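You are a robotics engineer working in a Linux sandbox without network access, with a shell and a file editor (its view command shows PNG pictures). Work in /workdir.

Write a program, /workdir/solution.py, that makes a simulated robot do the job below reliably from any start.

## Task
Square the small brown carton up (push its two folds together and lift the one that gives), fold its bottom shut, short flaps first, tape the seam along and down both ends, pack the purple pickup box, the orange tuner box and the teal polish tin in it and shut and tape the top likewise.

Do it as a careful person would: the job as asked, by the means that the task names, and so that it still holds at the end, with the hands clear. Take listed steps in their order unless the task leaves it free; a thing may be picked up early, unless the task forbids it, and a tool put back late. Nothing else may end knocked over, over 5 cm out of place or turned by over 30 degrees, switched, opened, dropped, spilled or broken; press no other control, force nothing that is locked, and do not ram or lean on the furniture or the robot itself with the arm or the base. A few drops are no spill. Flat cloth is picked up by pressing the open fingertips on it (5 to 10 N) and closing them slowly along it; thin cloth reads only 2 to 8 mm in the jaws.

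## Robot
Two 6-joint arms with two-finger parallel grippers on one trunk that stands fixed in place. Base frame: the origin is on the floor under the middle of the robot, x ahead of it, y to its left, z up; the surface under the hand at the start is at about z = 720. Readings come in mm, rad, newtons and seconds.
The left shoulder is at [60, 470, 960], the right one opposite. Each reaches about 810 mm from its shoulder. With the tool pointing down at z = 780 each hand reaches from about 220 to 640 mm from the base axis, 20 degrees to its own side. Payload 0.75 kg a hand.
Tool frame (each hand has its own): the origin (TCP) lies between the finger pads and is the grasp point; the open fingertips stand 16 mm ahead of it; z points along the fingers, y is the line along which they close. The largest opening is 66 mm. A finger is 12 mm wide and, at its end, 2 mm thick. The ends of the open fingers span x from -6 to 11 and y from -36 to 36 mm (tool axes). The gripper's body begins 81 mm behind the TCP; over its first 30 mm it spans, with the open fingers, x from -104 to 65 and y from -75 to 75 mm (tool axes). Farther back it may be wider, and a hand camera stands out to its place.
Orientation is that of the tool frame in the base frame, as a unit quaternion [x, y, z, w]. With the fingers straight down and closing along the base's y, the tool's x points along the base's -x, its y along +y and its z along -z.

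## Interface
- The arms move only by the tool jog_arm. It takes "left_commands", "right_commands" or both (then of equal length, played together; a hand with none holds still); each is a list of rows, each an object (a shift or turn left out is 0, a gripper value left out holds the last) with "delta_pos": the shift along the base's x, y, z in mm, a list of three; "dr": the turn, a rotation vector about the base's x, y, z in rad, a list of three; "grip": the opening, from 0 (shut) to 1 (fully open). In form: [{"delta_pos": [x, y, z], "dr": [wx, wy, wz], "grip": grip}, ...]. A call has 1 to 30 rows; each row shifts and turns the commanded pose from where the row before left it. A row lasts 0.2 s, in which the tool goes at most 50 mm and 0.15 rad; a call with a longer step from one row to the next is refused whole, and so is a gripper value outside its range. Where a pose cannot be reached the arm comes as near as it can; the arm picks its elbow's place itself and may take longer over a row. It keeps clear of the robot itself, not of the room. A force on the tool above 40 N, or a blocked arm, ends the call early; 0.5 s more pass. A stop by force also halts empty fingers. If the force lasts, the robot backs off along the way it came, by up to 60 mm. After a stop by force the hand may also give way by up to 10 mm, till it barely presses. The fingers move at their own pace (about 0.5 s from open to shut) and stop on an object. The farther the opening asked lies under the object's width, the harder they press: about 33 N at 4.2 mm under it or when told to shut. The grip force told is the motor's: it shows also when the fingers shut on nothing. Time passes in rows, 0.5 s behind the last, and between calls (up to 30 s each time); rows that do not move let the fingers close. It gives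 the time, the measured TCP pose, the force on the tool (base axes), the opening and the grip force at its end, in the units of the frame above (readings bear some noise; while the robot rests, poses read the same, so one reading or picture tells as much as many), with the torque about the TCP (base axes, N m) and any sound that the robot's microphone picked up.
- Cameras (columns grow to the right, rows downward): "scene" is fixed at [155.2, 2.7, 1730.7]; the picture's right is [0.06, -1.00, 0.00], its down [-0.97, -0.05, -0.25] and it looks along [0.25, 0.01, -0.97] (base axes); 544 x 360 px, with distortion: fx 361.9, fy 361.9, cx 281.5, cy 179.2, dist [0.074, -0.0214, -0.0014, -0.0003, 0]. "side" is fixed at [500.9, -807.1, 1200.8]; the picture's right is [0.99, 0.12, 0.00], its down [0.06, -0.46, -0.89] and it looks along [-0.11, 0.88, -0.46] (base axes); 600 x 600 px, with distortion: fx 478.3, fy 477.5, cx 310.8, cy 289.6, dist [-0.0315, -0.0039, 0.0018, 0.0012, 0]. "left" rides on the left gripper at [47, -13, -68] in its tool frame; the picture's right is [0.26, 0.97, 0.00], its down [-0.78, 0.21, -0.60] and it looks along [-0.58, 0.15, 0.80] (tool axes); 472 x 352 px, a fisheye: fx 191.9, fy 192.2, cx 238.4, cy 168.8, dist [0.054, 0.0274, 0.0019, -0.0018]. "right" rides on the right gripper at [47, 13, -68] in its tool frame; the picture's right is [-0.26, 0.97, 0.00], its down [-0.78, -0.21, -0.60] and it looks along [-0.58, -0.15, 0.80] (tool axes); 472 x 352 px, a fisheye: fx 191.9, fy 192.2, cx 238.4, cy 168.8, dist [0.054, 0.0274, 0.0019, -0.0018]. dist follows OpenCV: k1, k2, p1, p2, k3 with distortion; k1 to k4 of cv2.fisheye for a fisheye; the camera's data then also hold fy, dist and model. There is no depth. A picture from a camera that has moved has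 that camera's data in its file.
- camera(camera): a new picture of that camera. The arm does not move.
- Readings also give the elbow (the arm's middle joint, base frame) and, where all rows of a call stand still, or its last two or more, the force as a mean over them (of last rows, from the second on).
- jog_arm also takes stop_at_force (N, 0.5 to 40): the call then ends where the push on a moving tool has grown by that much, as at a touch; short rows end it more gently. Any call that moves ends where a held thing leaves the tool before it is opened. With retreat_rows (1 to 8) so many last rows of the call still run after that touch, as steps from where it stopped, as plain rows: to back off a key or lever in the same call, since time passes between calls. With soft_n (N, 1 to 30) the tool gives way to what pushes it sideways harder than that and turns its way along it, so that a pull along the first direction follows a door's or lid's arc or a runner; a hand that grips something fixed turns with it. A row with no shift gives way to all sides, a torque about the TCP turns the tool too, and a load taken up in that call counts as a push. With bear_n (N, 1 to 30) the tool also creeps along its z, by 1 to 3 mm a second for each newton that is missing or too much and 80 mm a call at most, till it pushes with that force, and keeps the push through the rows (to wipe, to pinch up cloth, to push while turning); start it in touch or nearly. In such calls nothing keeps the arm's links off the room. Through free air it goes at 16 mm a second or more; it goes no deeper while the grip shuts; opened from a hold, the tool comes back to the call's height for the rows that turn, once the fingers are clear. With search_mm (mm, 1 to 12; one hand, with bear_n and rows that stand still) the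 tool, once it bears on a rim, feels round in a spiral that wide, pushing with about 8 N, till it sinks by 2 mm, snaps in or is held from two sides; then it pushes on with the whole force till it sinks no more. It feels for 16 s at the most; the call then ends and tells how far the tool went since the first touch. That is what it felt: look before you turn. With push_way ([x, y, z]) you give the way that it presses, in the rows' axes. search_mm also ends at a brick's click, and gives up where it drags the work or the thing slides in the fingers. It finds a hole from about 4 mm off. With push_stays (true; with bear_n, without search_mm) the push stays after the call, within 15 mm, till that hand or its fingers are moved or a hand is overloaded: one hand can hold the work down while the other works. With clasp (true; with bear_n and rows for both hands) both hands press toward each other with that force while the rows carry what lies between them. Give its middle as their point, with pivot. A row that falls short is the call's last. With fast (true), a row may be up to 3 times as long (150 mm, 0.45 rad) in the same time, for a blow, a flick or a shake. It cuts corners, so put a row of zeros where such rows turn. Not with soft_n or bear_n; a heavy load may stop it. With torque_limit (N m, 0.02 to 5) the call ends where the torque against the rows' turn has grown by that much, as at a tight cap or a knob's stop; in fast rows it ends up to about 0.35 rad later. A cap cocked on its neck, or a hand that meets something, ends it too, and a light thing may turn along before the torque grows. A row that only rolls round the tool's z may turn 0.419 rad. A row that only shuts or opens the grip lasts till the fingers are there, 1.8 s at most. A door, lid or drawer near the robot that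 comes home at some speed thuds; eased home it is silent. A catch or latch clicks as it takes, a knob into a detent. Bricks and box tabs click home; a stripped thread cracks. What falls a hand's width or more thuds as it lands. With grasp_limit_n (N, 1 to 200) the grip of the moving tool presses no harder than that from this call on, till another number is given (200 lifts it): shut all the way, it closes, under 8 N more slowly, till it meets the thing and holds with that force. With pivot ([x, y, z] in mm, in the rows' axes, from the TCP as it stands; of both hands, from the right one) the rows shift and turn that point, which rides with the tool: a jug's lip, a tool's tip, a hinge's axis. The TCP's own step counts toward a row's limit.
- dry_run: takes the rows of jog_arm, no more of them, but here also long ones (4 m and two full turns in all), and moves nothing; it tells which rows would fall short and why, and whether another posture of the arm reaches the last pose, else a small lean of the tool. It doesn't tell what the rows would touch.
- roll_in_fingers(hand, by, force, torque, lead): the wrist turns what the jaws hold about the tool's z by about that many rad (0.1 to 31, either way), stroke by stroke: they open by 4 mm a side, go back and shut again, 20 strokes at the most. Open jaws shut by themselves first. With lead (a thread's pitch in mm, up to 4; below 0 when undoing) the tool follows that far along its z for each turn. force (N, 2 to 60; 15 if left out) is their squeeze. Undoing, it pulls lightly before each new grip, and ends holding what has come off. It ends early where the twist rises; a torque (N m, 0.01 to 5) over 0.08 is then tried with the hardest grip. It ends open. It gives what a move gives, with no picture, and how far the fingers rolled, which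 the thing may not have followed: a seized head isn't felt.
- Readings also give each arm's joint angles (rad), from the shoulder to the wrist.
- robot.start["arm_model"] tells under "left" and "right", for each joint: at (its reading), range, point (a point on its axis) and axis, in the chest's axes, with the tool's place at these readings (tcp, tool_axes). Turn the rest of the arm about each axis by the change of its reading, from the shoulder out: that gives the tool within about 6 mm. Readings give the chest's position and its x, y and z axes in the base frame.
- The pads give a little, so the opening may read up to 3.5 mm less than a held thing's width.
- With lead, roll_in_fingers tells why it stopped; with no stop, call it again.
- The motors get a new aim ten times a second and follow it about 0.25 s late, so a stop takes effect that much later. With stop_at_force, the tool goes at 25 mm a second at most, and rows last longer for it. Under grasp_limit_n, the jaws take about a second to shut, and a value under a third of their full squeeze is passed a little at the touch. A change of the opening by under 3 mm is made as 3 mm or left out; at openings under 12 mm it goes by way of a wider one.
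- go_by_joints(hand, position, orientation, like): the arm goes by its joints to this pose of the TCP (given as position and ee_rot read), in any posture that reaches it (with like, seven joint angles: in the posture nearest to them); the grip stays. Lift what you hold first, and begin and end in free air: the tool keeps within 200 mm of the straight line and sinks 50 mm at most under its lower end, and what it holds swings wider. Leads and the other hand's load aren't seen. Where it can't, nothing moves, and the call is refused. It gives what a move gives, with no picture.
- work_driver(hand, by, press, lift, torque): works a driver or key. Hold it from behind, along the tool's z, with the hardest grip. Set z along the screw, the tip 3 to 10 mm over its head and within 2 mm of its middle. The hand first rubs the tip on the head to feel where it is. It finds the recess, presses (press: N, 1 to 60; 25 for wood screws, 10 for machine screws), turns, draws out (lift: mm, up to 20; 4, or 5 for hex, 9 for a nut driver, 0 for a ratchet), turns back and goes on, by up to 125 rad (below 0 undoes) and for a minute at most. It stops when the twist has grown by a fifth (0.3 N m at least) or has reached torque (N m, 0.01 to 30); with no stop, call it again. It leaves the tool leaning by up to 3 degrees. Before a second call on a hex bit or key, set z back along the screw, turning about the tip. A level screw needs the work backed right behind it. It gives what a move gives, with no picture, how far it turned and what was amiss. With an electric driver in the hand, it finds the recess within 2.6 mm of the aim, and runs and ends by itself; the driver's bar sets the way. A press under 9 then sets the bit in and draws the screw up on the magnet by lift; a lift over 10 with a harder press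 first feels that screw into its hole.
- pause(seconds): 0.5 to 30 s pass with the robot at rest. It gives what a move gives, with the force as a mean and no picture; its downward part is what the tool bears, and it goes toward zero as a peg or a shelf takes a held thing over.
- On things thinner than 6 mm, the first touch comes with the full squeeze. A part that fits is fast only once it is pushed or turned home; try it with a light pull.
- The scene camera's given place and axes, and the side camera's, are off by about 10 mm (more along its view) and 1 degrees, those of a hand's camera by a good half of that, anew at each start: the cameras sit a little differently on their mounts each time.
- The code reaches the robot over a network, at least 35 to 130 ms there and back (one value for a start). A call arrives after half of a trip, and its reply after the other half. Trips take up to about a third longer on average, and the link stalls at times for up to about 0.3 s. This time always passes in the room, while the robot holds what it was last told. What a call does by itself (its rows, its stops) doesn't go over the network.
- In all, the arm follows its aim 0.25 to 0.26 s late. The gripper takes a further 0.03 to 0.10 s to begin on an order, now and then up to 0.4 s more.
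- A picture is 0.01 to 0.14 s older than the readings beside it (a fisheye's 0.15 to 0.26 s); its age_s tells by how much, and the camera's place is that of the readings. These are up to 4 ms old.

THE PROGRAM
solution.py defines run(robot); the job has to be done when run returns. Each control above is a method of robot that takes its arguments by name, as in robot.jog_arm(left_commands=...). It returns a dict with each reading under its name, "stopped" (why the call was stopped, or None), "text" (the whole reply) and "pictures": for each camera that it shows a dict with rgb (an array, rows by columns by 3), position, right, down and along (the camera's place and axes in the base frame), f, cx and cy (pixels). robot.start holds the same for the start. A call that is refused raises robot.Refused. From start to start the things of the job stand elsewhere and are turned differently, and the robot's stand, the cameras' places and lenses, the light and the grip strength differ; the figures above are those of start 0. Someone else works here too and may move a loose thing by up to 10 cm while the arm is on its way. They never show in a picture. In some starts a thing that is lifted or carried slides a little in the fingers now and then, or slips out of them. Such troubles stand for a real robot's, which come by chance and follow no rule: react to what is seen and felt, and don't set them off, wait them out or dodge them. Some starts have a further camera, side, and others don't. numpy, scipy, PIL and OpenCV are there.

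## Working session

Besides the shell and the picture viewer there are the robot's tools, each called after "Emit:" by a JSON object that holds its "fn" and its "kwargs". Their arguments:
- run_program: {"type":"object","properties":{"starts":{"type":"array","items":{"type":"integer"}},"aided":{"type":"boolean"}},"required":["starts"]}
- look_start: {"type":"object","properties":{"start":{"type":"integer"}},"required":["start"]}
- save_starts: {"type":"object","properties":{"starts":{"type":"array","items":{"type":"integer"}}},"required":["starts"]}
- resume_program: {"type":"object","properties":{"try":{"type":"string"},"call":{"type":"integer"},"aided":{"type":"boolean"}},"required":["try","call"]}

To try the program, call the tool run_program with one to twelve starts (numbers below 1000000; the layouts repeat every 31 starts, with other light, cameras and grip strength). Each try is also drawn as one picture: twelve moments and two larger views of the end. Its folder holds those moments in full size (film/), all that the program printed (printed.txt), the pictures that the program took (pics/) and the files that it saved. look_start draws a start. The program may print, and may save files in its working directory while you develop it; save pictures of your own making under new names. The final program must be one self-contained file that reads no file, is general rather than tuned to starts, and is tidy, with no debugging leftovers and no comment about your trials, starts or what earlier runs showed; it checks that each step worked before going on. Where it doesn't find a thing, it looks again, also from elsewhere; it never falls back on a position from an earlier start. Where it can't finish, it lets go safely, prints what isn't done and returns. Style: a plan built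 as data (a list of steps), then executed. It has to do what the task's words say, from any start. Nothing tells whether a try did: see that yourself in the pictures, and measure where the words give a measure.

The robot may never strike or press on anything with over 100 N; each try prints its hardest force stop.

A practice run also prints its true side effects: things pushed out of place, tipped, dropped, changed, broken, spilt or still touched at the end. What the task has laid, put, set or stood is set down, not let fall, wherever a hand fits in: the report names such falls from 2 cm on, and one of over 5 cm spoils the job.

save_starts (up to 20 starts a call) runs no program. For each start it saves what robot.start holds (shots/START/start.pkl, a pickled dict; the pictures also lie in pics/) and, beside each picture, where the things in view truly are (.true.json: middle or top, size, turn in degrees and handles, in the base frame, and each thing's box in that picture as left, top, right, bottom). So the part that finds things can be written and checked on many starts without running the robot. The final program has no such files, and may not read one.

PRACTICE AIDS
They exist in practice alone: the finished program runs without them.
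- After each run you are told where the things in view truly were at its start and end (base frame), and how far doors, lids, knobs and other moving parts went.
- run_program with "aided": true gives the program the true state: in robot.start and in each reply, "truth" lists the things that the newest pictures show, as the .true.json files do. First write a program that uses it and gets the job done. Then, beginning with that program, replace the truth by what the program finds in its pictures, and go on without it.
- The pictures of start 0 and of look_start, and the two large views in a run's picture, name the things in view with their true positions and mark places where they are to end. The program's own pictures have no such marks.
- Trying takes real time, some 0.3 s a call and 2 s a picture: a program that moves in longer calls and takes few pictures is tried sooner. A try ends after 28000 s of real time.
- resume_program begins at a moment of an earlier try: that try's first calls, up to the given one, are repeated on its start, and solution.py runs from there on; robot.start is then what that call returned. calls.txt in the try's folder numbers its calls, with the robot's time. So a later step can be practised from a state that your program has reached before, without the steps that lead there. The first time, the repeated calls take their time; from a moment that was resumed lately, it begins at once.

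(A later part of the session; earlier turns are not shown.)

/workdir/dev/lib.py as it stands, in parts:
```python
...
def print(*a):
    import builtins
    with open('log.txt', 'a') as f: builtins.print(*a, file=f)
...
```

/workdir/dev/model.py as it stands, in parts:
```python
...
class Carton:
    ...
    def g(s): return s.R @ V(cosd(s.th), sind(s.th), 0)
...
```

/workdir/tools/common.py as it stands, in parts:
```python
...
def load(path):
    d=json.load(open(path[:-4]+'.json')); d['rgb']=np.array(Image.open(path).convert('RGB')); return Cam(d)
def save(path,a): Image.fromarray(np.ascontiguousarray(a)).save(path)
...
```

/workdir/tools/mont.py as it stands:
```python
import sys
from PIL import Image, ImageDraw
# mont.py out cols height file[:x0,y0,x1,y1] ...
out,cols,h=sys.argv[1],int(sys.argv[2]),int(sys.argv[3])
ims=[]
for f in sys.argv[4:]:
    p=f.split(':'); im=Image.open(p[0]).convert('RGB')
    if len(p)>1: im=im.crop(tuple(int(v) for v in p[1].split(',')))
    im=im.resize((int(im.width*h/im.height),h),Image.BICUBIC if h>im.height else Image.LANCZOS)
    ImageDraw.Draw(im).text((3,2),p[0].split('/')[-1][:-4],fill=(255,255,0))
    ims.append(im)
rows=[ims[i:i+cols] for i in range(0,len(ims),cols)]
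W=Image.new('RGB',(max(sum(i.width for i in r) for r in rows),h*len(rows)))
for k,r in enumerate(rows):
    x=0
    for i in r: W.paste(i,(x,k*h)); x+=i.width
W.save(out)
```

```bash
cd /workdir; for r in 038 039 040 041; do echo "== $r"; sed -n '/^RESUME/,$p' runs/${r}*/solution.py; done; echo; cat runs/039*/log.txt | cut -c1-190 | head -50; cat runs/041*/log.txt | cut -c1-190
```

```text
== 038
RESUME=(33,158)
def main(b):
    L, R = b.L, b.R
    park(b, L); park(b, R); take_gun(b); b.snap('side', 'right')
    b.go(R=(R.cp + Z * 120, None)); t = Taper(b); T = t.T
    b.reach(R, [t.pose(-200, 20, -10), t.pose(-135, -45, -10), t.pose(0, 11, 0), t.pose(120, -40, 55)]); t.rep('turned'); print(np.degrees(R.q)); gun_report(b, 'turned', T)
    b.snap('side', 'right', 'scene')
== 039
RESUME=(38,177)
def main(b):
    L, R = b.L, b.R; t = Taper(b); T = t.T; n = np.cross(Z, T)
    b.swing(R, [t.pose(-200, 20, -10), t.pose(-135, -45, -10), t.pose(0, 11, 0), t.pose(120, -40, 55)]); t.rep('turned'); print(np.degrees(R.q)); b.snap('side')
    Rl = aim(azimuth(-T), 38); p = t.top + T * 55
    b.reach(L, [tip(p + Z * 110, Rl, MID), tip(p, Rl, MID)], 1); b.to(L=tip(p + Z * 70, Rl, MID), tries=3); off = (L.cp - L.p) * V(1, 1, 0)
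    q = lean(L, p + Z * 4 - Rl @ MID, Rl, -Z * 8); b.go(L=(q[0] + off, q[1]), v=8); sh(b, 'held', 'l')
    t.o, t.G = gun_in_hand(b); t.settle(-140, -55, -15); b.snap('left')
    t.step(-119, -55, -15, T * 3); t.step(-119, -55, -15, T * 7); r = t.step(-119, -20, -15, T * 7); b.snap('side'); r = t.step(-119, -5, -12, T * 5)
    t.step(-116, 8, -8, T * 2 - Z * 4); t.step(-108, 11, -4, T * 1 - Z * 6); t.step(-60, 11, 0, T * 2 - Z * 6); t.step(10, 11, 0, T * 2 - Z * 6)
    b.go(L=(L.p + Z * 25 + T * 20, None), v=8); t.rep('left off'); b.go(L=(L.cp + Z * 40 + T * 40 - n * 60, None)); b.snap('side', 'left')
    Rl = aim(-95, 42); p = t.top - T * 25 - n * 48
    b.go(L=tip(p + Z * 50 - n * 60, Rl, MID, 0)); t.step(55, 11, 5, T * 2 - Z * 6)
    b.to(L=tip(p + Z * 20, Rl, MID), tries=3); off = (L.cp - L.p) * V(1, 1, 0); q = lean(L, p - Rl @ MID, Rl, -Z * 10); b.go(L=(q[0] + off, q[1]), v=8); t.rep('left on')
    t.step(100, 11, 20, T * 2 - Z * 6); t.step(108, 11, 30, T * 2 - Z * 6); t.step(116, 8, 42, -T * 3 - Z * 5); t.step(119, 0, 55, -T * 6 - Z * 2); b.snap('side', 'scene')
    t.step(119, -25, 60, -T * 7 - Z * 2); t.step(119, -55, 60, -T * 7 - Z * 2); b.snap('side')
    for lam in (50, 40, 30, 20): t.step(119, -55, lam, -T * 6)
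    b.snap('side'); t.step(160, -50, 20); t.step(200, 0, 20); b.snap('side', 'scene')
== 040
RESUME=(39,225)
def main(b):
    L, R = b.L, b.R; t = Taper(b); T = t.T; n = np.cross(Z, T)
    b.go(L=(L.p + Z * 60, None)); 
    c, G = b.mem['gun']; az = azimuth(G[:, 0]); p = c + G @ V(-46, -18, 0); p[2] = 741; Rg = aim(az - 9, 0, 180)
    b.go(R=[(R.cp + Z * 80, None), (R.cp + Z * 80 - T * 250, None)]); b.swing(R, [(p + Z * 250, Rg), (p, Rg)]); gun_report(b, 'over', X)
    b.reach(L, [(t.top + T * 175 + Z * 30, aim(azimuth(-T), 35))], 1); b.snap('left', 'scene')
    b.go(L=(L.cp + Z * 80, None)); b.snap('left')
    b.go(R=(p + Z * 120, Rg), v=15); gun_report(b, '120', X)
    for z in (90, 60, 40, 20, 5): b.go(R=(p + Z * z, Rg), v=6); gun_report(b, z, X); b.show('', 'r')
    b.go(R=(None, None, 0.8)); gun_report(b, 'open', X); b.go(R=(R.cp + Z * 100, None)); b.snap('side')
== 041
RESUME=(39,207)
def main(b):
    L, R = b.L, b.R; t = Servo(b); T = t.T; n = np.cross(Z, T); t.off = Z * 4
    t.step(76, 11, 5, (0, -6), tries=2); t.step(84, 11, 20, (0, -6), tries=2); t.step(88, 11, 35, (0, -6), tries=2); t.step(92, 11, 50, (0, -6), tries=2); t.step(98, 11, 55, (0, -6), tries=2); b.snap('left')
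    t.step(104, 11, 55, (0, -5), tries=1); t.step(112, 10, 55, (0, -2), tries=1); t.step(120, 2, 55, None, tries=2); t.step(122, -6, 55, None, tries=2)
    t.step(119, -6, 55, (-4, 0)); t.step(119, -6, 55, (-8, 0)); t.step(119, -20, 55, (-8, 0)); t.step(119, -40, 55, (-8, 0)); t.step(119, -60, 55, (-8, 0)); b.snap('left', 'scene')
    for lam in (45, 35, 25): t.step(119, -60, lam, (-7, 0))
    t.step(160, -50, 25); t.step(170, 60, 25)
    b.go(L=(L.p + Z * 40, None)); b.go(L=(L.p + Z * 60 - n * 100, None)); b.go(R=(R.cp + Z * 60 + n * 100, None)); b.go(R=(R.cp - T * 200 + n * 50, None))
    b.reach(L, [(t.top + T * 175 + Z * 90, aim(azimuth(-T), 35))], 1); b.snap('left')

   swing [ -15.  -16.  108.    0.   88. -169.] [  6.  19.  74.  54.  60. -62.] 0.34
178 turned roller [-199.   -4.   27.] lean -14 tilt -3 yaw -3 hand [147.  41. 100.] fR [ 3. -5.] fL [-2.  0.] [ 378. -114.  841.] kb=52 fb=48 ft=2 lb=87 rb=87
[  6.   21.9  70.9  52.3  62.7 -61.6]
184 held l p[331. -77. 913.] e[ 1. -5. 18.] f[-2.  4. 19.] o65 Carton([ 380. -112.  841.] d-40 e3[  0.  -0. 100.] th89.7) kb=90 fb=90 ft=2 lb=90 rb=90
185  roller [-143.   15.  -68.] lean -16 tilt 2 yaw -4 hand [149.  40.  99.] fR [-4. -5.] fL [ 5. 19.] [ 380. -112.  841.] kb=90 fb=90 ft=2 lb=90 rb=90
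186  roller [-136.   12.  -55.] lean -17 tilt 2 yaw -2 hand [149.  42.  98.] fR [-3. -5.] fL [ 5. 18.] [ 380. -112.  841.] kb=90 fb=90 ft=2 lb=90 rb=90
187  roller [-138.    9.  -52.] lean -16 tilt 3 yaw -0 hand [148.  40. 100.] fR [-3. -5.] fL [ 4. 18.] [ 380. -112.  841.] kb=90 fb=90 ft=2 lb=90 rb=90
189  roller [-117.   10.  -51.] lean -16 tilt 3 yaw 0 hand [148.  41. 100.] fR [-5. -4.] fL [ 5. 18.] [ 380. -112.  841.] kb=90 fb=90 ft=2 lb=90 rb=90
190  roller [-118.   10.  -56.] lean -13 tilt 3 yaw -1 hand [152.  30. 100.] fR [-7. -5.] fL [ 6. 19.] [ 380. -112.  841.] kb=90 fb=90 ft=2 lb=90 rb=90
   ! 191 None ['heard: rip']
191  roller [-119.   11.  -27.] lean -12 tilt 3 yaw -3 hand [154.  23.  99.] fR [-5. -7.] fL [ 6. 18.] [ 380. -112.  841.] kb=90 fb=90 ft=2 lb=90 rb=90
193  roller [-119.   10.  -12.] lean -9 tilt 4 yaw -1 hand [154.  24. 100.] fR [-4. -7.] fL [ 5. 18.] [ 380. -112.  841.] kb=90 fb=90 ft=2 lb=90 rb=90
194  roller [-118.   12.   -2.] lean -5 tilt 3 yaw -2 hand [152.  28. 103.] fR [-4. -4.] fL [ 3. 18.] [ 380. -112.  841.] kb=90 fb=90 ft=2 lb=90 rb=90
195  roller [-119.    8.   -1.] lean -0 tilt 2 yaw -1 hand [149.  32. 108.] fR [-3. -3.] fL [ 4. 18.] [ 380. -112.  841.] kb=90 fb=90 ft=2 lb=90 rb=90
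   ! 196 None ['heard: rip, rip']
196  roller [-37.   4.  11.] lean -2 tilt 1 yaw -3 hand [149.  47. 107.] fR [ 1. -2.] fL [ 2. 17.] [ 380. -112.  841.] kb=90 fb=90 ft=2 lb=90 rb=90
   ! 197 None ['heard: rip, rip, rip']
197  roller [33.  6. 12.] lean -3 tilt 2 yaw -1 hand [149.  51. 106.] fR [-0.  2.] fL [ 3. 18.] [ 380. -112.  841.] kb=90 fb=90 ft=2 lb=90 rb=90
198 left off roller [29.  6. 12.] lean -4 tilt 1 yaw -2 hand [148.  53. 108.] fR [ 1. -1.] fL [-4. -2.] [ 373. -107.  841.] kb=90 kt=2 fb=90 lb=90 rb=90
   ! 203 None ['heard: rip, rip']
203  roller [74.  6. 11.] lean 1 tilt 1 yaw 1 hand [150.  55. 108.] fR [-1.  2.] fL [ 6. -0.] [ 373. -107.  841.] kb=90 kt=2 fb=90 lb=90 rb=90
207 left on roller [76.  2. 12.] lean 1 tilt 1 yaw 1 hand [148.  56. 108.] fR [ 0. -0.] fL [ 9. 24.] [ 371. -110.  841.] kb=90 fb=90 ft=3 lb=90 rb=90
208  roller [127.  18.  -4.] lean 15 tilt 4 yaw 0 hand [158.  61. 104.] fR [-1. -5.] fL [ 6. 23.] [ 371. -110.  841.] kb=90 fb=90 ft=3 lb=90 rb=90
209  roller [134.  22. -10.] lean 25 tilt 5 yaw -0 hand [162.  60. 102.] fR [-3. -5.] fL [ 6. 22.] [ 371. -111.  841.] kb=90 fb=90 ft=3 lb=90 rb=90
210  roller [124.  18. -18.] lean 36 tilt 5 yaw 2 hand [163.  66. 102.] fR [-1. -5.] fL [ 6. 22.] [ 371. -111.  841.] kb=90 fb=90 ft=3 lb=90 rb=90
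211  roller [122.  19. -28.] lean 47 tilt 4 yaw 5 hand [164.  77.  97.] fR [ 1. -4.] fL [ 4. 21.] [ 372. -112.  841.] kb=90 fb=90 ft=2 lb=90 rb=90
214  roller [123.  21. -51.] lean 52 tilt 4 yaw 6 hand [166.  81.  93.] fR [ 5. -2.] fL [ 3. 20.] [ 373. -114.  841.] kb=90 fb=90 ft=1 lb=90 rb=90
215  roller [123.  25. -81.] lean 51 tilt 3 yaw 8 hand [168.  81.  91.] fR [ 6. -3.] fL [ 2. 20.] [ 373. -114.  841.] kb=90 fb=90 ft=1 lb=90 rb=90
217  roller [123.  23. -78.] lean 46 tilt 5 yaw 6 hand [166.  80.  91.] fR [ 7. -4.] fL [ 3. 21.] [ 373. -114.  841.] kb=90 fb=90 ft=1 lb=90 rb=90
218  roller [132.  23. -70.] lean 36 tilt 6 yaw 4 hand [165.  82.  90.] fR [ 8. -2.] fL [ 3. 21.] [ 373. -114.  841.] kb=90 fb=90 ft=1 lb=90 rb=90
219  roller [140.  18. -63.] lean 26 tilt 5 yaw 4 hand [163.  81.  92.] fR [9. 0.] fL [ 3. 20.] [ 373. -114.  841.] kb=90 fb=90 ft=1 lb=90 rb=90
220  roller [149.  16. -54.] lean 15 tilt 5 yaw 1 hand [160.  80.  91.] fR [8. 4.] fL [ 3. 20.] [ 373. -114.  841.] kb=90 fb=90 ft=1 lb=90 rb=90
   ! 222 None ['heard: snap']
222  roller [184.  19. -55.] lean 14 tilt 5 yaw 2 hand [161.  76.  94.] fR [-2. -4.] fL [ 4. 22.] [ 373. -114.  841.] kb=90 fb=90 ft=1 lb=90 rb=90
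223  roller [225.  17.  -4.] lean 14 tilt 5 yaw 2 hand [160.  76.  95.] fR [-2. -4.] fL [ 4. 22.] [ 373. -114.  841.] kb=90 fb=90 ft=1 lb=90 rb=90
209 (76 11 5 (0, -6)) off[ -1. -11.   4.] roller [77.  8. 11.] lean 5 tilt 4 yaw 1 hand [156.  61.  99.] fR [0. 7.] fL [ 8. 22.] [ 371. -110.  841.] kb=90 fb=90 ft=3 lb=90 rb=90
211 (84 11 20 (0, -6)) off[  3. -29.   4.] roller [82. 12. 11.] lean 21 tilt 4 yaw 1 hand [170.  59.  87.] fR [1. 6.] fL [ 6. 23.] [ 371. -111.  841.] kb=90 kt=-1 fb=90 ft=3 lb=90 rb=90
213 (88 11 35 (0, -6)) off[ 21. -52.   4.] roller [75. 16. 11.] lean 40 tilt 6 yaw 1 hand [185.  43.  69.] fR [2. 7.] fL [ 6. 23.] [ 371. -111.  841.] kb=90 kt=-1 fb=90 ft=3 lb=90 rb=90
215 (92 11 50 (0, -6)) off[ 37. -76.   4.] roller [81. 16. 10.] lean 54 tilt 6 yaw 3 hand [196.  31.  51.] fR [2. 4.] fL [ 6. 22.] [ 371. -111.  841.] kb=90 kt=-1 fb=90 ft=3 lb=90 rb=90
   ! 216 None ['heard: rip']
217 (98 11 55 (0, -6)) off[ 47. -82.   4.] roller [92.  1.  9.] lean 56 tilt 1 yaw 1 hand [197.  30.  49.] fR [2. 5.] fL [ 6. 22.] [ 371. -111.  841.] kb=90 kt=-1 fb=90 ft=3 lb=90 rb=90
219 (104 11 55 (0, -5)) off[ 55. -81.   4.] roller [93. -1. 10.] lean 56 tilt 1 yaw 0 hand [197.  28.  49.] fR [-0.  2.] fL [ 7. 22.] [ 371. -111.  841.] kb=90 kt=-1 fb=90 ft=3 lb=90 rb=90
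220 (112 10 55 (0, -2)) off[ 25. -76.   4.] roller [155.  -7. -26.] lean 39 tilt -6 yaw 5 hand [193.  59.  49.] fR [-3. -4.] fL [ 7. 22.] [ 371. -111.  841.] kb=90 kt=-1 fb=90 ft=3 lb=90 rb=
222 (120 2 55 None) off[ 16. -70.  26.] roller [122.  -3.  -7.] lean 54 tilt -1 yaw -1 hand [190.  64.  51.] fR [-1. -5.] fL [ 6. 22.] [ 371. -111.  841.] kb=90 kt=-1 fb=90 ft=3 lb=90 rb=90
224 (122 -6 55 None) off[ 18. -68.  24.] roller [121.  -1.  -5.] lean 55 tilt -0 yaw -0 hand [190.  64.  51.] fR [-3. -4.] fL [ 5. 22.] [ 371. -111.  841.] kb=90 kt=-1 fb=90 ft=3 lb=90 rb=90
225 (119 -6 55 (-4, 0)) off[ 18. -68.  27.] roller [120.  -1. -10.] lean 54 tilt -1 yaw 1 hand [189.  70.  51.] fR [ 2. -4.] fL [ 4. 21.] [ 371. -111.  841.] kb=90 kt=-1 fb=90 ft=3 lb=90 rb=
   ! 226 None ['heard: rip']
226 (119 -6 55 (-8, 0)) off[ 18. -70.  34.] roller [122.   3. -17.] lean 52 tilt 0 yaw 2 hand [186.  79.  48.] fR [ 8. -4.] fL [ 3. 20.] [ 372. -112.  841.] kb=90 fb=90 ft=2 lb=90 rb=90
   ! 227 None ['heard: rip']
227 (119 -20 55 (-8, 0)) off[ 17. -80.  39.] roller [122.  14. -27.] lean 52 tilt -1 yaw 8 hand [186.  87.  35.] fR [ 9. -4.] fL [ 2. 19.] [ 373. -113.  841.] kb=90 fb=90 ft=2 lb=90 rb=90
   ! 228 None ['heard: rip']
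228 (119 -40 55 (-8, 0)) off[ 16. -86.  47.] roller [121.   8. -51.] lean 53 tilt 0 yaw 2 hand [186.  89.  35.] fR [11. -5.] fL [ 2. 20.] [ 373. -113.  841.] kb=90 fb=90 ft=2 lb=90 rb=90
229 (119 -60 55 (-8, 0)) off[ 16. -87.  44.] roller [122.   2. -56.] lean 51 tilt -1 yaw 1 hand [183.  96.  34.] fR [ 8. -2.] fL [ 2. 20.] [ 373. -114.  841.] kb=90 fb=90 ft=1 lb=90 rb=90
232 (119 -60 45 (-7, 0)) off[ 16. -88.  48.] roller [121.   1. -65.] lean 45 tilt 4 yaw -1 hand [181.  95.  34.] fR [ 8. -6.] fL [ 2. 21.] [ 373. -114.  841.] kb=90 fb=90 ft=1 lb=90 rb=90
   ! 233 None ['heard: snap']
233 (119 -60 35 (-7, 0)) off[ 15. -88.  46.] roller [124.   2. -57.] lean 37 tilt 5 yaw -2 hand [178.  96.  35.] fR [ 8. -6.] fL [ 3. 20.] [ 375. -114.  841.] kb=90 kt=2 fb=90 lb=90 rb=90
234 (119 -60 25 (-7, 0)) off[ 14. -89.  41.] roller [130.   0. -54.] lean 27 tilt 5 yaw -4 hand [177.  96.  35.] fR [ 9. -4.] fL [ 1. 20.] [ 375. -115.  841.] kb=90 kt=2 fb=90 lb=90 rb=90
235 (160 -50 25 None) off[ 17. -81.  35.] roller [155. -11. -40.] lean 31 tilt -1 yaw -5 hand [185.  78.  45.] fR [-2. -3.] fL [ 3. 21.] [ 375. -115.  841.] kb=90 kt=2 fb=90 lb=90 rb=90
236 (170 60 25 None) off[ 10. -75.  41.] roller [181.  -9.  51.] lean 28 tilt 1 yaw -3 hand [182.  78.  46.] fR [ 0. -6.] fL [ 2. 20.] [ 375. -115.  841.] kb=90 kt=2 fb=90 lb=90 rb=90
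   ? ik left margin -0.11 jump 0.16 [ 38.1  59.9  11.3  32.7  86.4 -52.4] [ 500.4  -11.9 1002. ]
   ! 238 None ['left hand out of reach, approached as far as the arm can: row 4 (row 4: the arm is stretched; short by 28.0 mm and 0.0 rad)']
122, in go
    if r['stopped'] and 'as was asked' not in r['stopped'] and s.strict: raise RuntimeError(r['stopped'])
                                                                         ^^^^^^^^^^^^^^^^^^^^^^^^^^^^^^^^
RuntimeError: out of reach
```

```bash
cd /workdir && ls runs/041*/ runs/039*/; python3 tools/mont.py view/m.png 3 400 $(ls runs/039*/s*side.png | head -4) $(ls runs/041*/s*side.png | tail -2)
```

```text
runs/039_start8/:
calls.txt
film
film.png
log.txt
pics
printed.txt
s179_side.pkl
s179_side.png
s188_left.pkl
s188_left.png
s192_side.pkl
s192_side.png
s200_side.pkl
s200_side.png
s201_left.pkl
s201_left.png
s212_side.pkl
s212_side.png
s213_scene.pkl
s213_scene.png
s216_side.pkl
s216_side.png
s221_side.pkl
s221_side.png
s224_side.pkl
s224_side.png
s225_scene.pkl
s225_scene.png
solution.py
state.pkl

runs/041_start8/:
calls.txt
film
film.png
log.txt
pics
printed.txt
s218_left.pkl
s218_left.png
s230_left.pkl
s230_left.png
s231_scene.pkl
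s231_scene.png
s239_side.pkl
s239_side.png
s240_scene.pkl
s240_scene.png
solution.py
state.pkl
```

View /workdir/view/m.png

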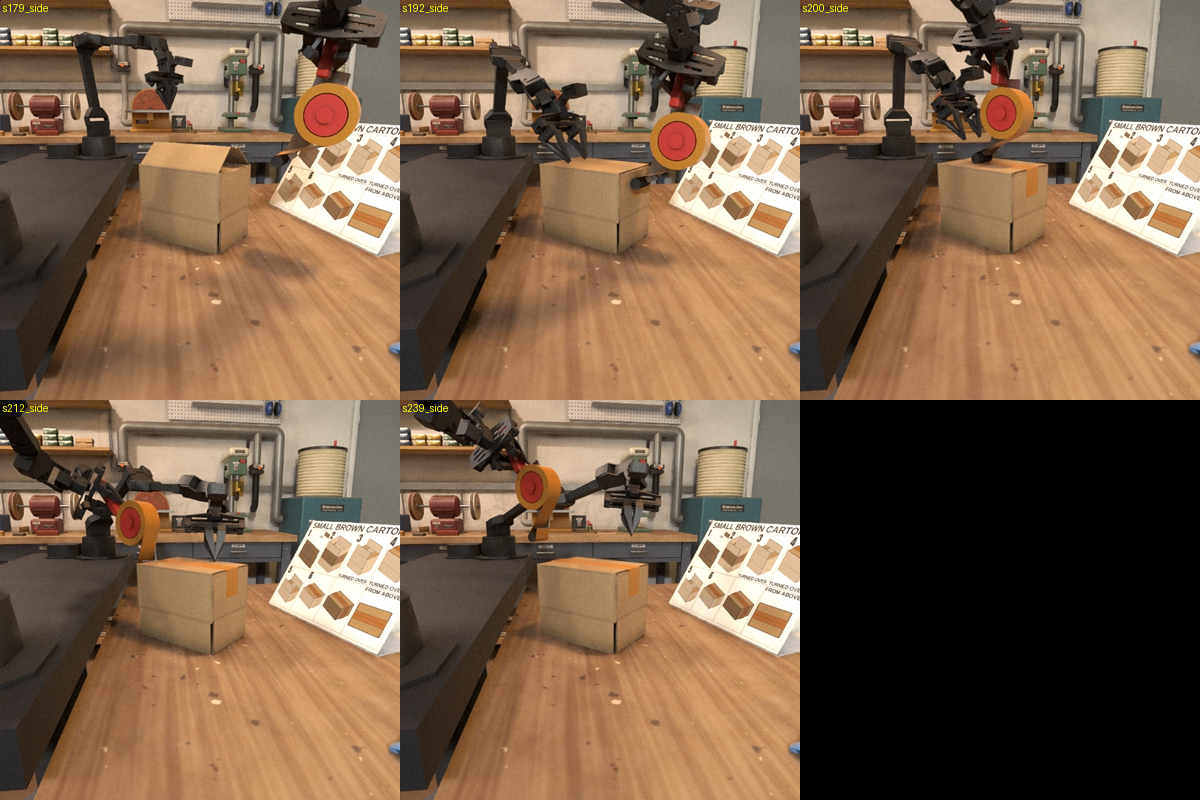

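```bash
cd /workdir && ls runs/038*/s*png; python3 tools/mont.py view/m.png 3 352 $(ls runs/038*/s*right.png) runs/039*/s188_left.png runs/039*/s201_left.png runs/041*/s218_left.png runs/041*/s230_left.png runs/041*/s231_scene.png runs/039*/s225_scene.png runs/039*/s213_scene.png
```

```text
runs/038_start8/s167_right.png
runs/038_start8/s168_side.png
runs/038_start8/s175_side.png
runs/038_start8/s176_right.png
runs/038_start8/s179_side.png
runs/038_start8/s180_scene.png
```

View /workdir/view/m.png

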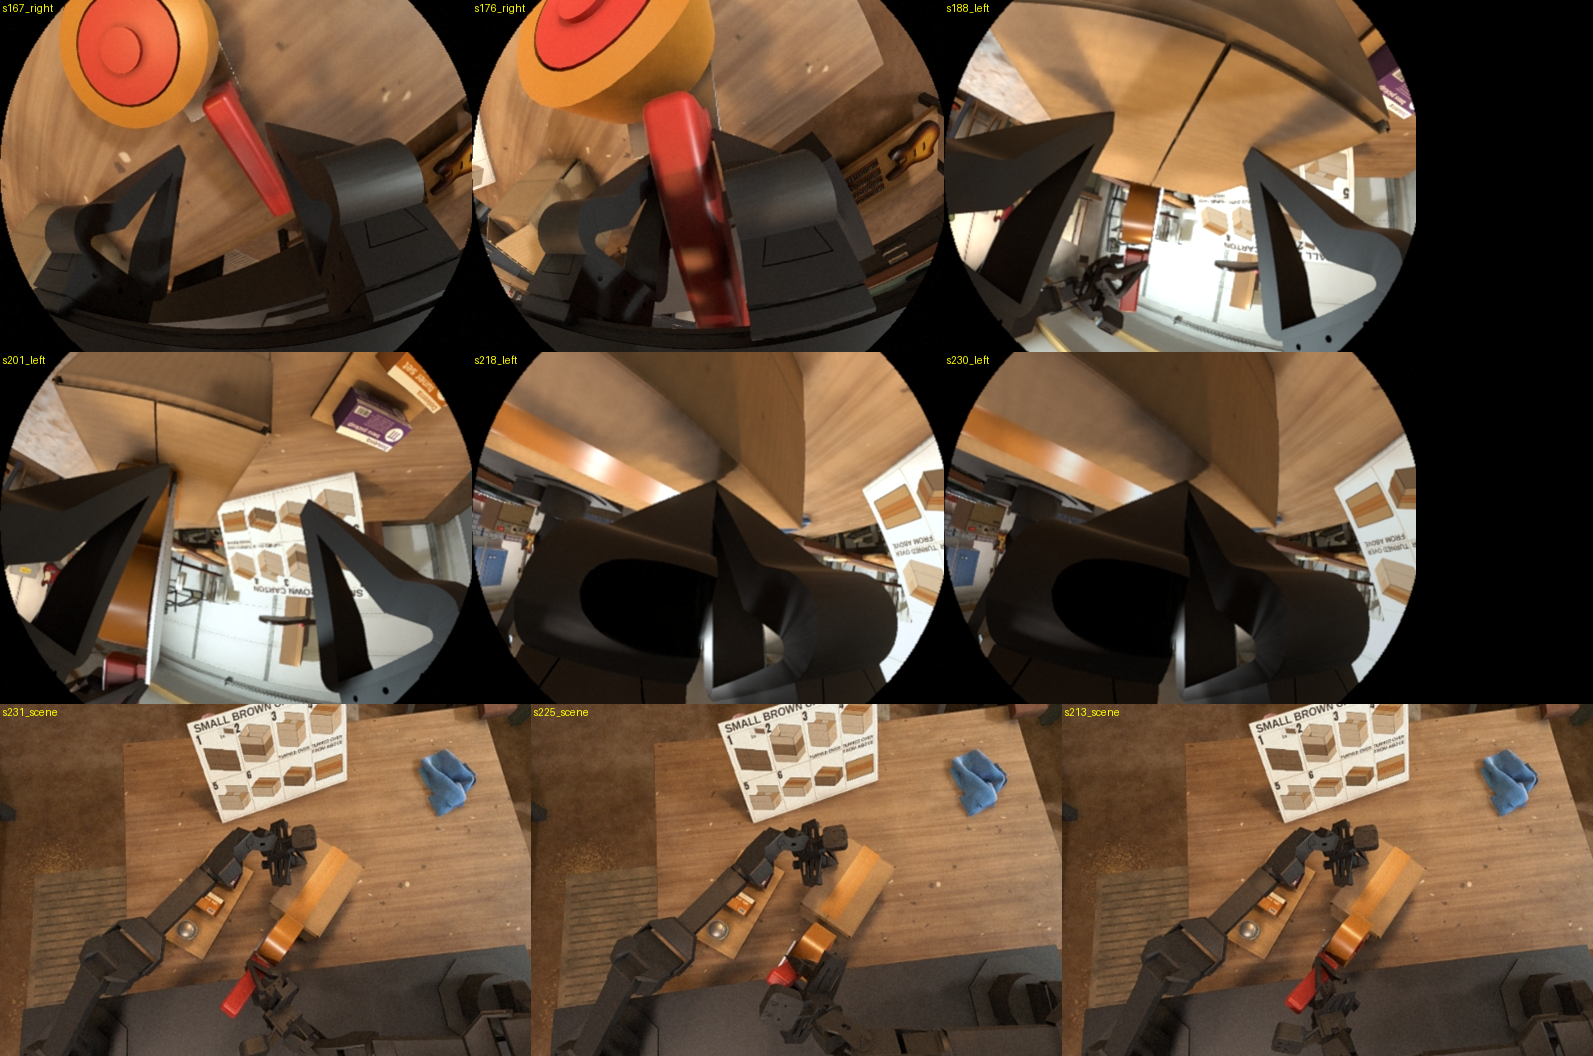

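```bash
cd /workdir && python3 tools/mont.py view/m.png 4 300 $(for s in 1 2 3 4 5 6 7 9 10 11 12 13 14 15 16 17; do echo shots/$s/pics/000_scene.png; done)
```

```text
(no output)
```

View /workdir/view/m.png

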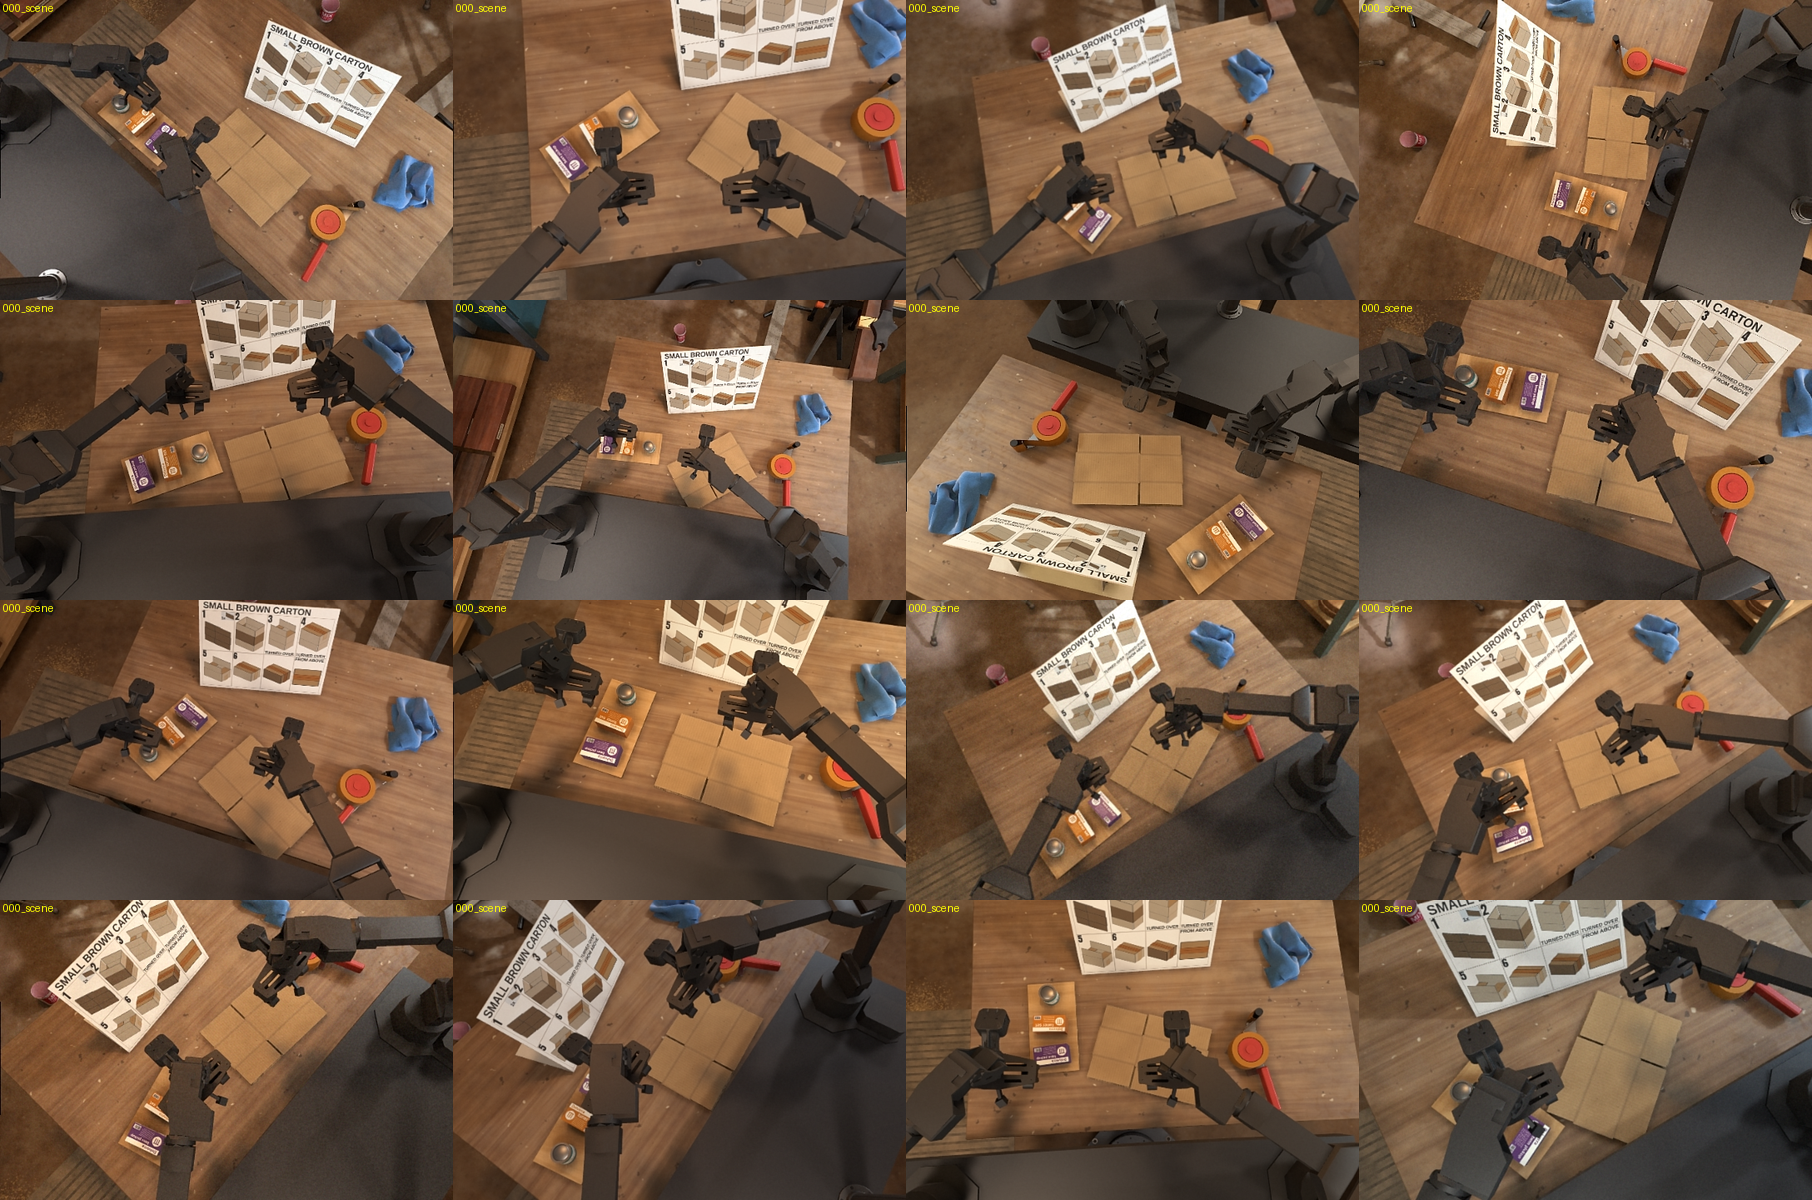

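```bash
cd /workdir && cat > tools/chroma.py <<'E'
import sys, cv2, numpy as np
from PIL import Image
out=[]
for f in sys.argv[1:]:
    a=np.array(Image.open(f).convert('RGB')).astype(np.float32); g=np.log(cv2.GaussianBlur(a,(0,0),0.9)+4)
    u=g[...,0]-g[...,1]; v=g[...,1]-g[...,2]
    h=np.degrees(np.arctan2(v,u)); m=(np.hypot(u,v)>0.3)&(a.sum(2)>100); h0=np.median(h[m&(h>20)&(h<80)])
    im=cv2.applyColorMap(np.clip((h-h0)*8+100,0,255).astype(np.uint8),cv2.COLORMAP_TURBO)[...,::-1]*m[...,None]
    im=np.hstack([a.astype(np.uint8),im]); im=cv2.resize(im,(int(im.shape[1]*270/im.shape[0]),270),interpolation=cv2.INTER_AREA); o=np.zeros((270,820,3),np.uint8); o[:,:im.shape[1]]=im; out.append(o); print(round(h0),end=' ')
Image.fromarray(np.vstack([np.hstack(out[i:i+2]) for i in range(0,len(out),2)])).save('view/m.png')
E
python3 tools/chroma.py shots/{6,7,10,17}/pics/000_scene.png shots/{7,10}/pics/000_right.png runs/059*/s438_scene.png runs/039*/s225_scene.png runs/039*/s201_left.png runs/038*/s180_scene.png
```

```text
48 51 45 52 51 46 51 51 53 51 
```

View /workdir/view/m.png

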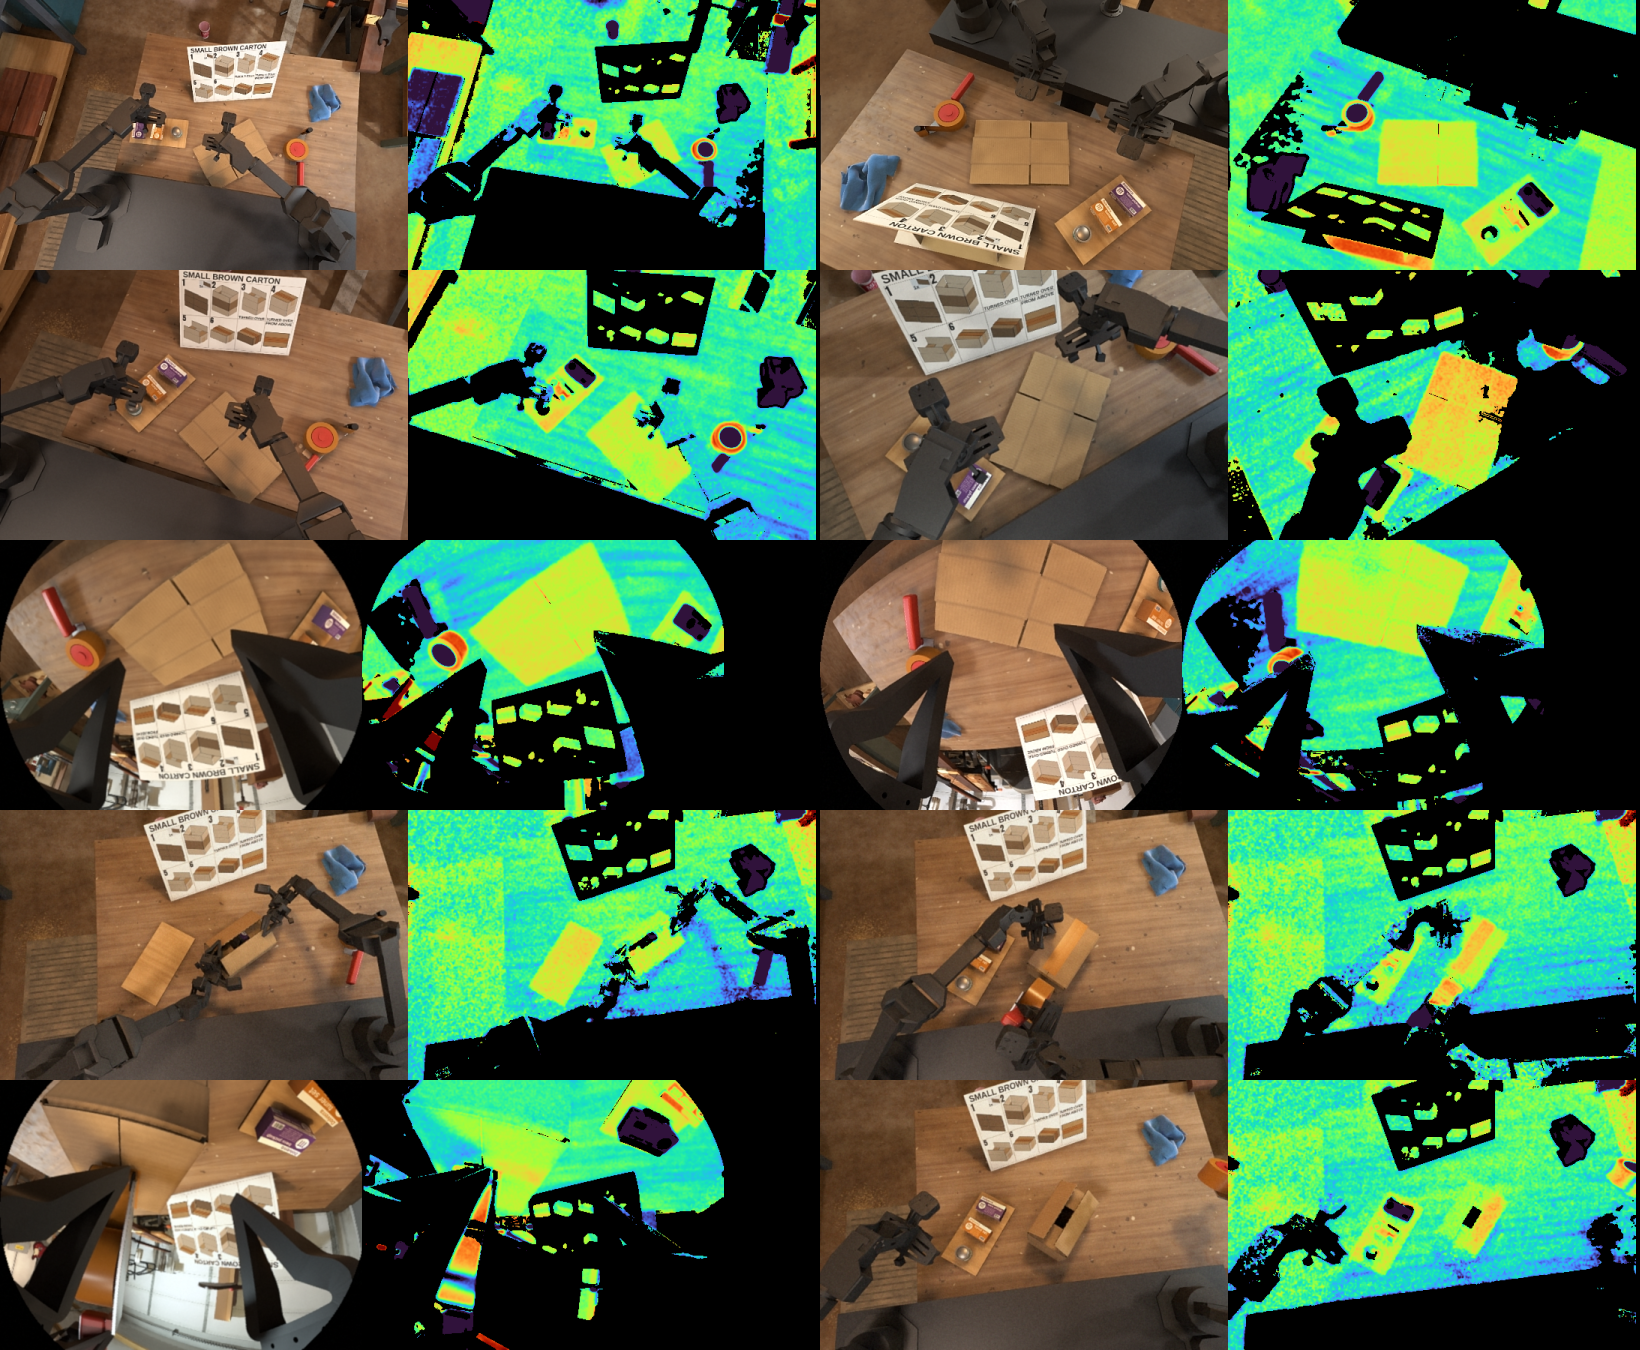

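```bash
cd /workdir
cat shots/8/pics/000_right.json | head -c 900; echo; python3 - <<'E'
import pickle,json,numpy as np
d=pickle.load(open('/workdir/shots/8/start.pkl','rb')); print(d.keys()); print({k:v for k,v in d['pictures']['right'].items() if k!='rgb'})
for s in range(31):
    d=pickle.load(open(f'/workdir/shots/{s}/start.pkl','rb')); p=d['pictures']['scene']; print(s, np.round(p['position']).astype(int), round(p['f']), 'side' in d['pictures'], end=' | ')
print(); print(sorted({t['name'] for s in range(31) for c in ('scene','left','right') for t in json.load(open(f'/workdir/shots/{s}/pics/000_{c}.true.json'))['things']}))
E
tail -2 runs/059*/calls.txt | cut -c1-200; python3 tools/mont.py view/m.png 2 640 shots/7/pics/000_right.png shots/11/pics/000_left.png
```

```text
{"position": [291.0, -83.4, 1085.4], "right": [0.2514, 0.9677, -0.0159], "down": [0.7828, -0.1936, 0.5914], "along": [0.5692, -0.1611, -0.8062], "f": 191.9, "cx": 238.4, "cy": 168.8, "fy": 192.2, "dist": [0.054, 0.0274, 0.0019, -0.0018], "model": "fisheye", "age_s": 0.24}
dict_keys(['stopped', 'text', 'clock', 'left_position', 'left_ee_rot', 'left_ft_force', 'left_moment', 'left_opening', 'left_gripper_force', 'left_joint angles', 'left_elbow', 'right_position', 'right_ee_rot', 'right_ft_force', 'right_moment', 'right_opening', 'right_gripper_force', 'right_joint angles', 'right_elbow', 'chest position', 'chest axes', 'pictures', 'arm_model'])
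{'position': array([ 291. ,  -83.4, 1085.4]), 'right': array([ 0.2514,  0.9677, -0.0159]), 'down': array([ 0.7828, -0.1936,  0.5914]), 'along': array([ 0.5692, -0.1611, -0.8062]), 'f': 191.9, 'cx': 238.4, 'cy': 168.8, 'fy': 192.2, 'dist': array([ 0.054 ,  0.0274,  0.0019, -0.0018]), 'model': 'fisheye', 'age_s': 0.24}
0 [ 155    3 1731] 362 True | 1 [ 165 -357 2052] 479 True | 2 [ 268   27 1746] 479 True | 3 [   7  -19 2011] 479 True | 4 [ 468  121 1775] 326 True | 5 [  30  -22 1724] 394 True | 6 [ 255   32 1760] 261 True | 7 [ 745   61 1715] 388 True | 8 [ 176   16 1706] 347 True | 9 [ 208 -184 1734] 442 True | 10 [  74 -188 1994] 479 True | 11 [  82  -43 1635] 388 True | 12 [ -33  163 2007] 479 True | 13 [ 197   15 1675] 367 True | 14 [ 206  113 1711] 389 True | 15 [ 128  187 1694] 399 True | 16 [ 295  -35 1699] 376 True | 17 [ 235   28 1664] 443 True | 18 [ 262  -63 1689] 396 True | 19 [ 483   48 2090] 479 True | 20 [ 281 -252 1697] 378 True | 21 [ 559   93 1719] 427 True | 22 [ 274  160 1742] 348 True | 23 [ 122 -175 1679] 401 True | 24 [ 408  -22 1770] 321 True | 25 [ 403  210 1685] 353 True | 26 [  55  -77 1676] 363 True | 27 [ 311  160 1734] 394 True | 28 [ 268 -406 1656] 476 True | 29 [ 272  142 1645] 428 True | 30 [ 444   71 2065] 428 True | 
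['carton leaflet', 'orange tuner box', 'order board', 'purple pickup box', 'red tape gun', 'small brown carton', 'small brown carton back bottom flap', 'small brown carton back top flap', 'small brown carton back wall', 'small brown carton front bottom flap', 'small brown carton front top flap', 'small brown carton inside', 'small brown carton left bottom flap', 'small brown carton left top flap', 'small brown carton left wall', 'small brown carton right bottom flap', 'small brown carton right top flap', 'small brown carton right wall', 'teal polish tin']
437 830.3 s camera
438 830.5 s camera
```

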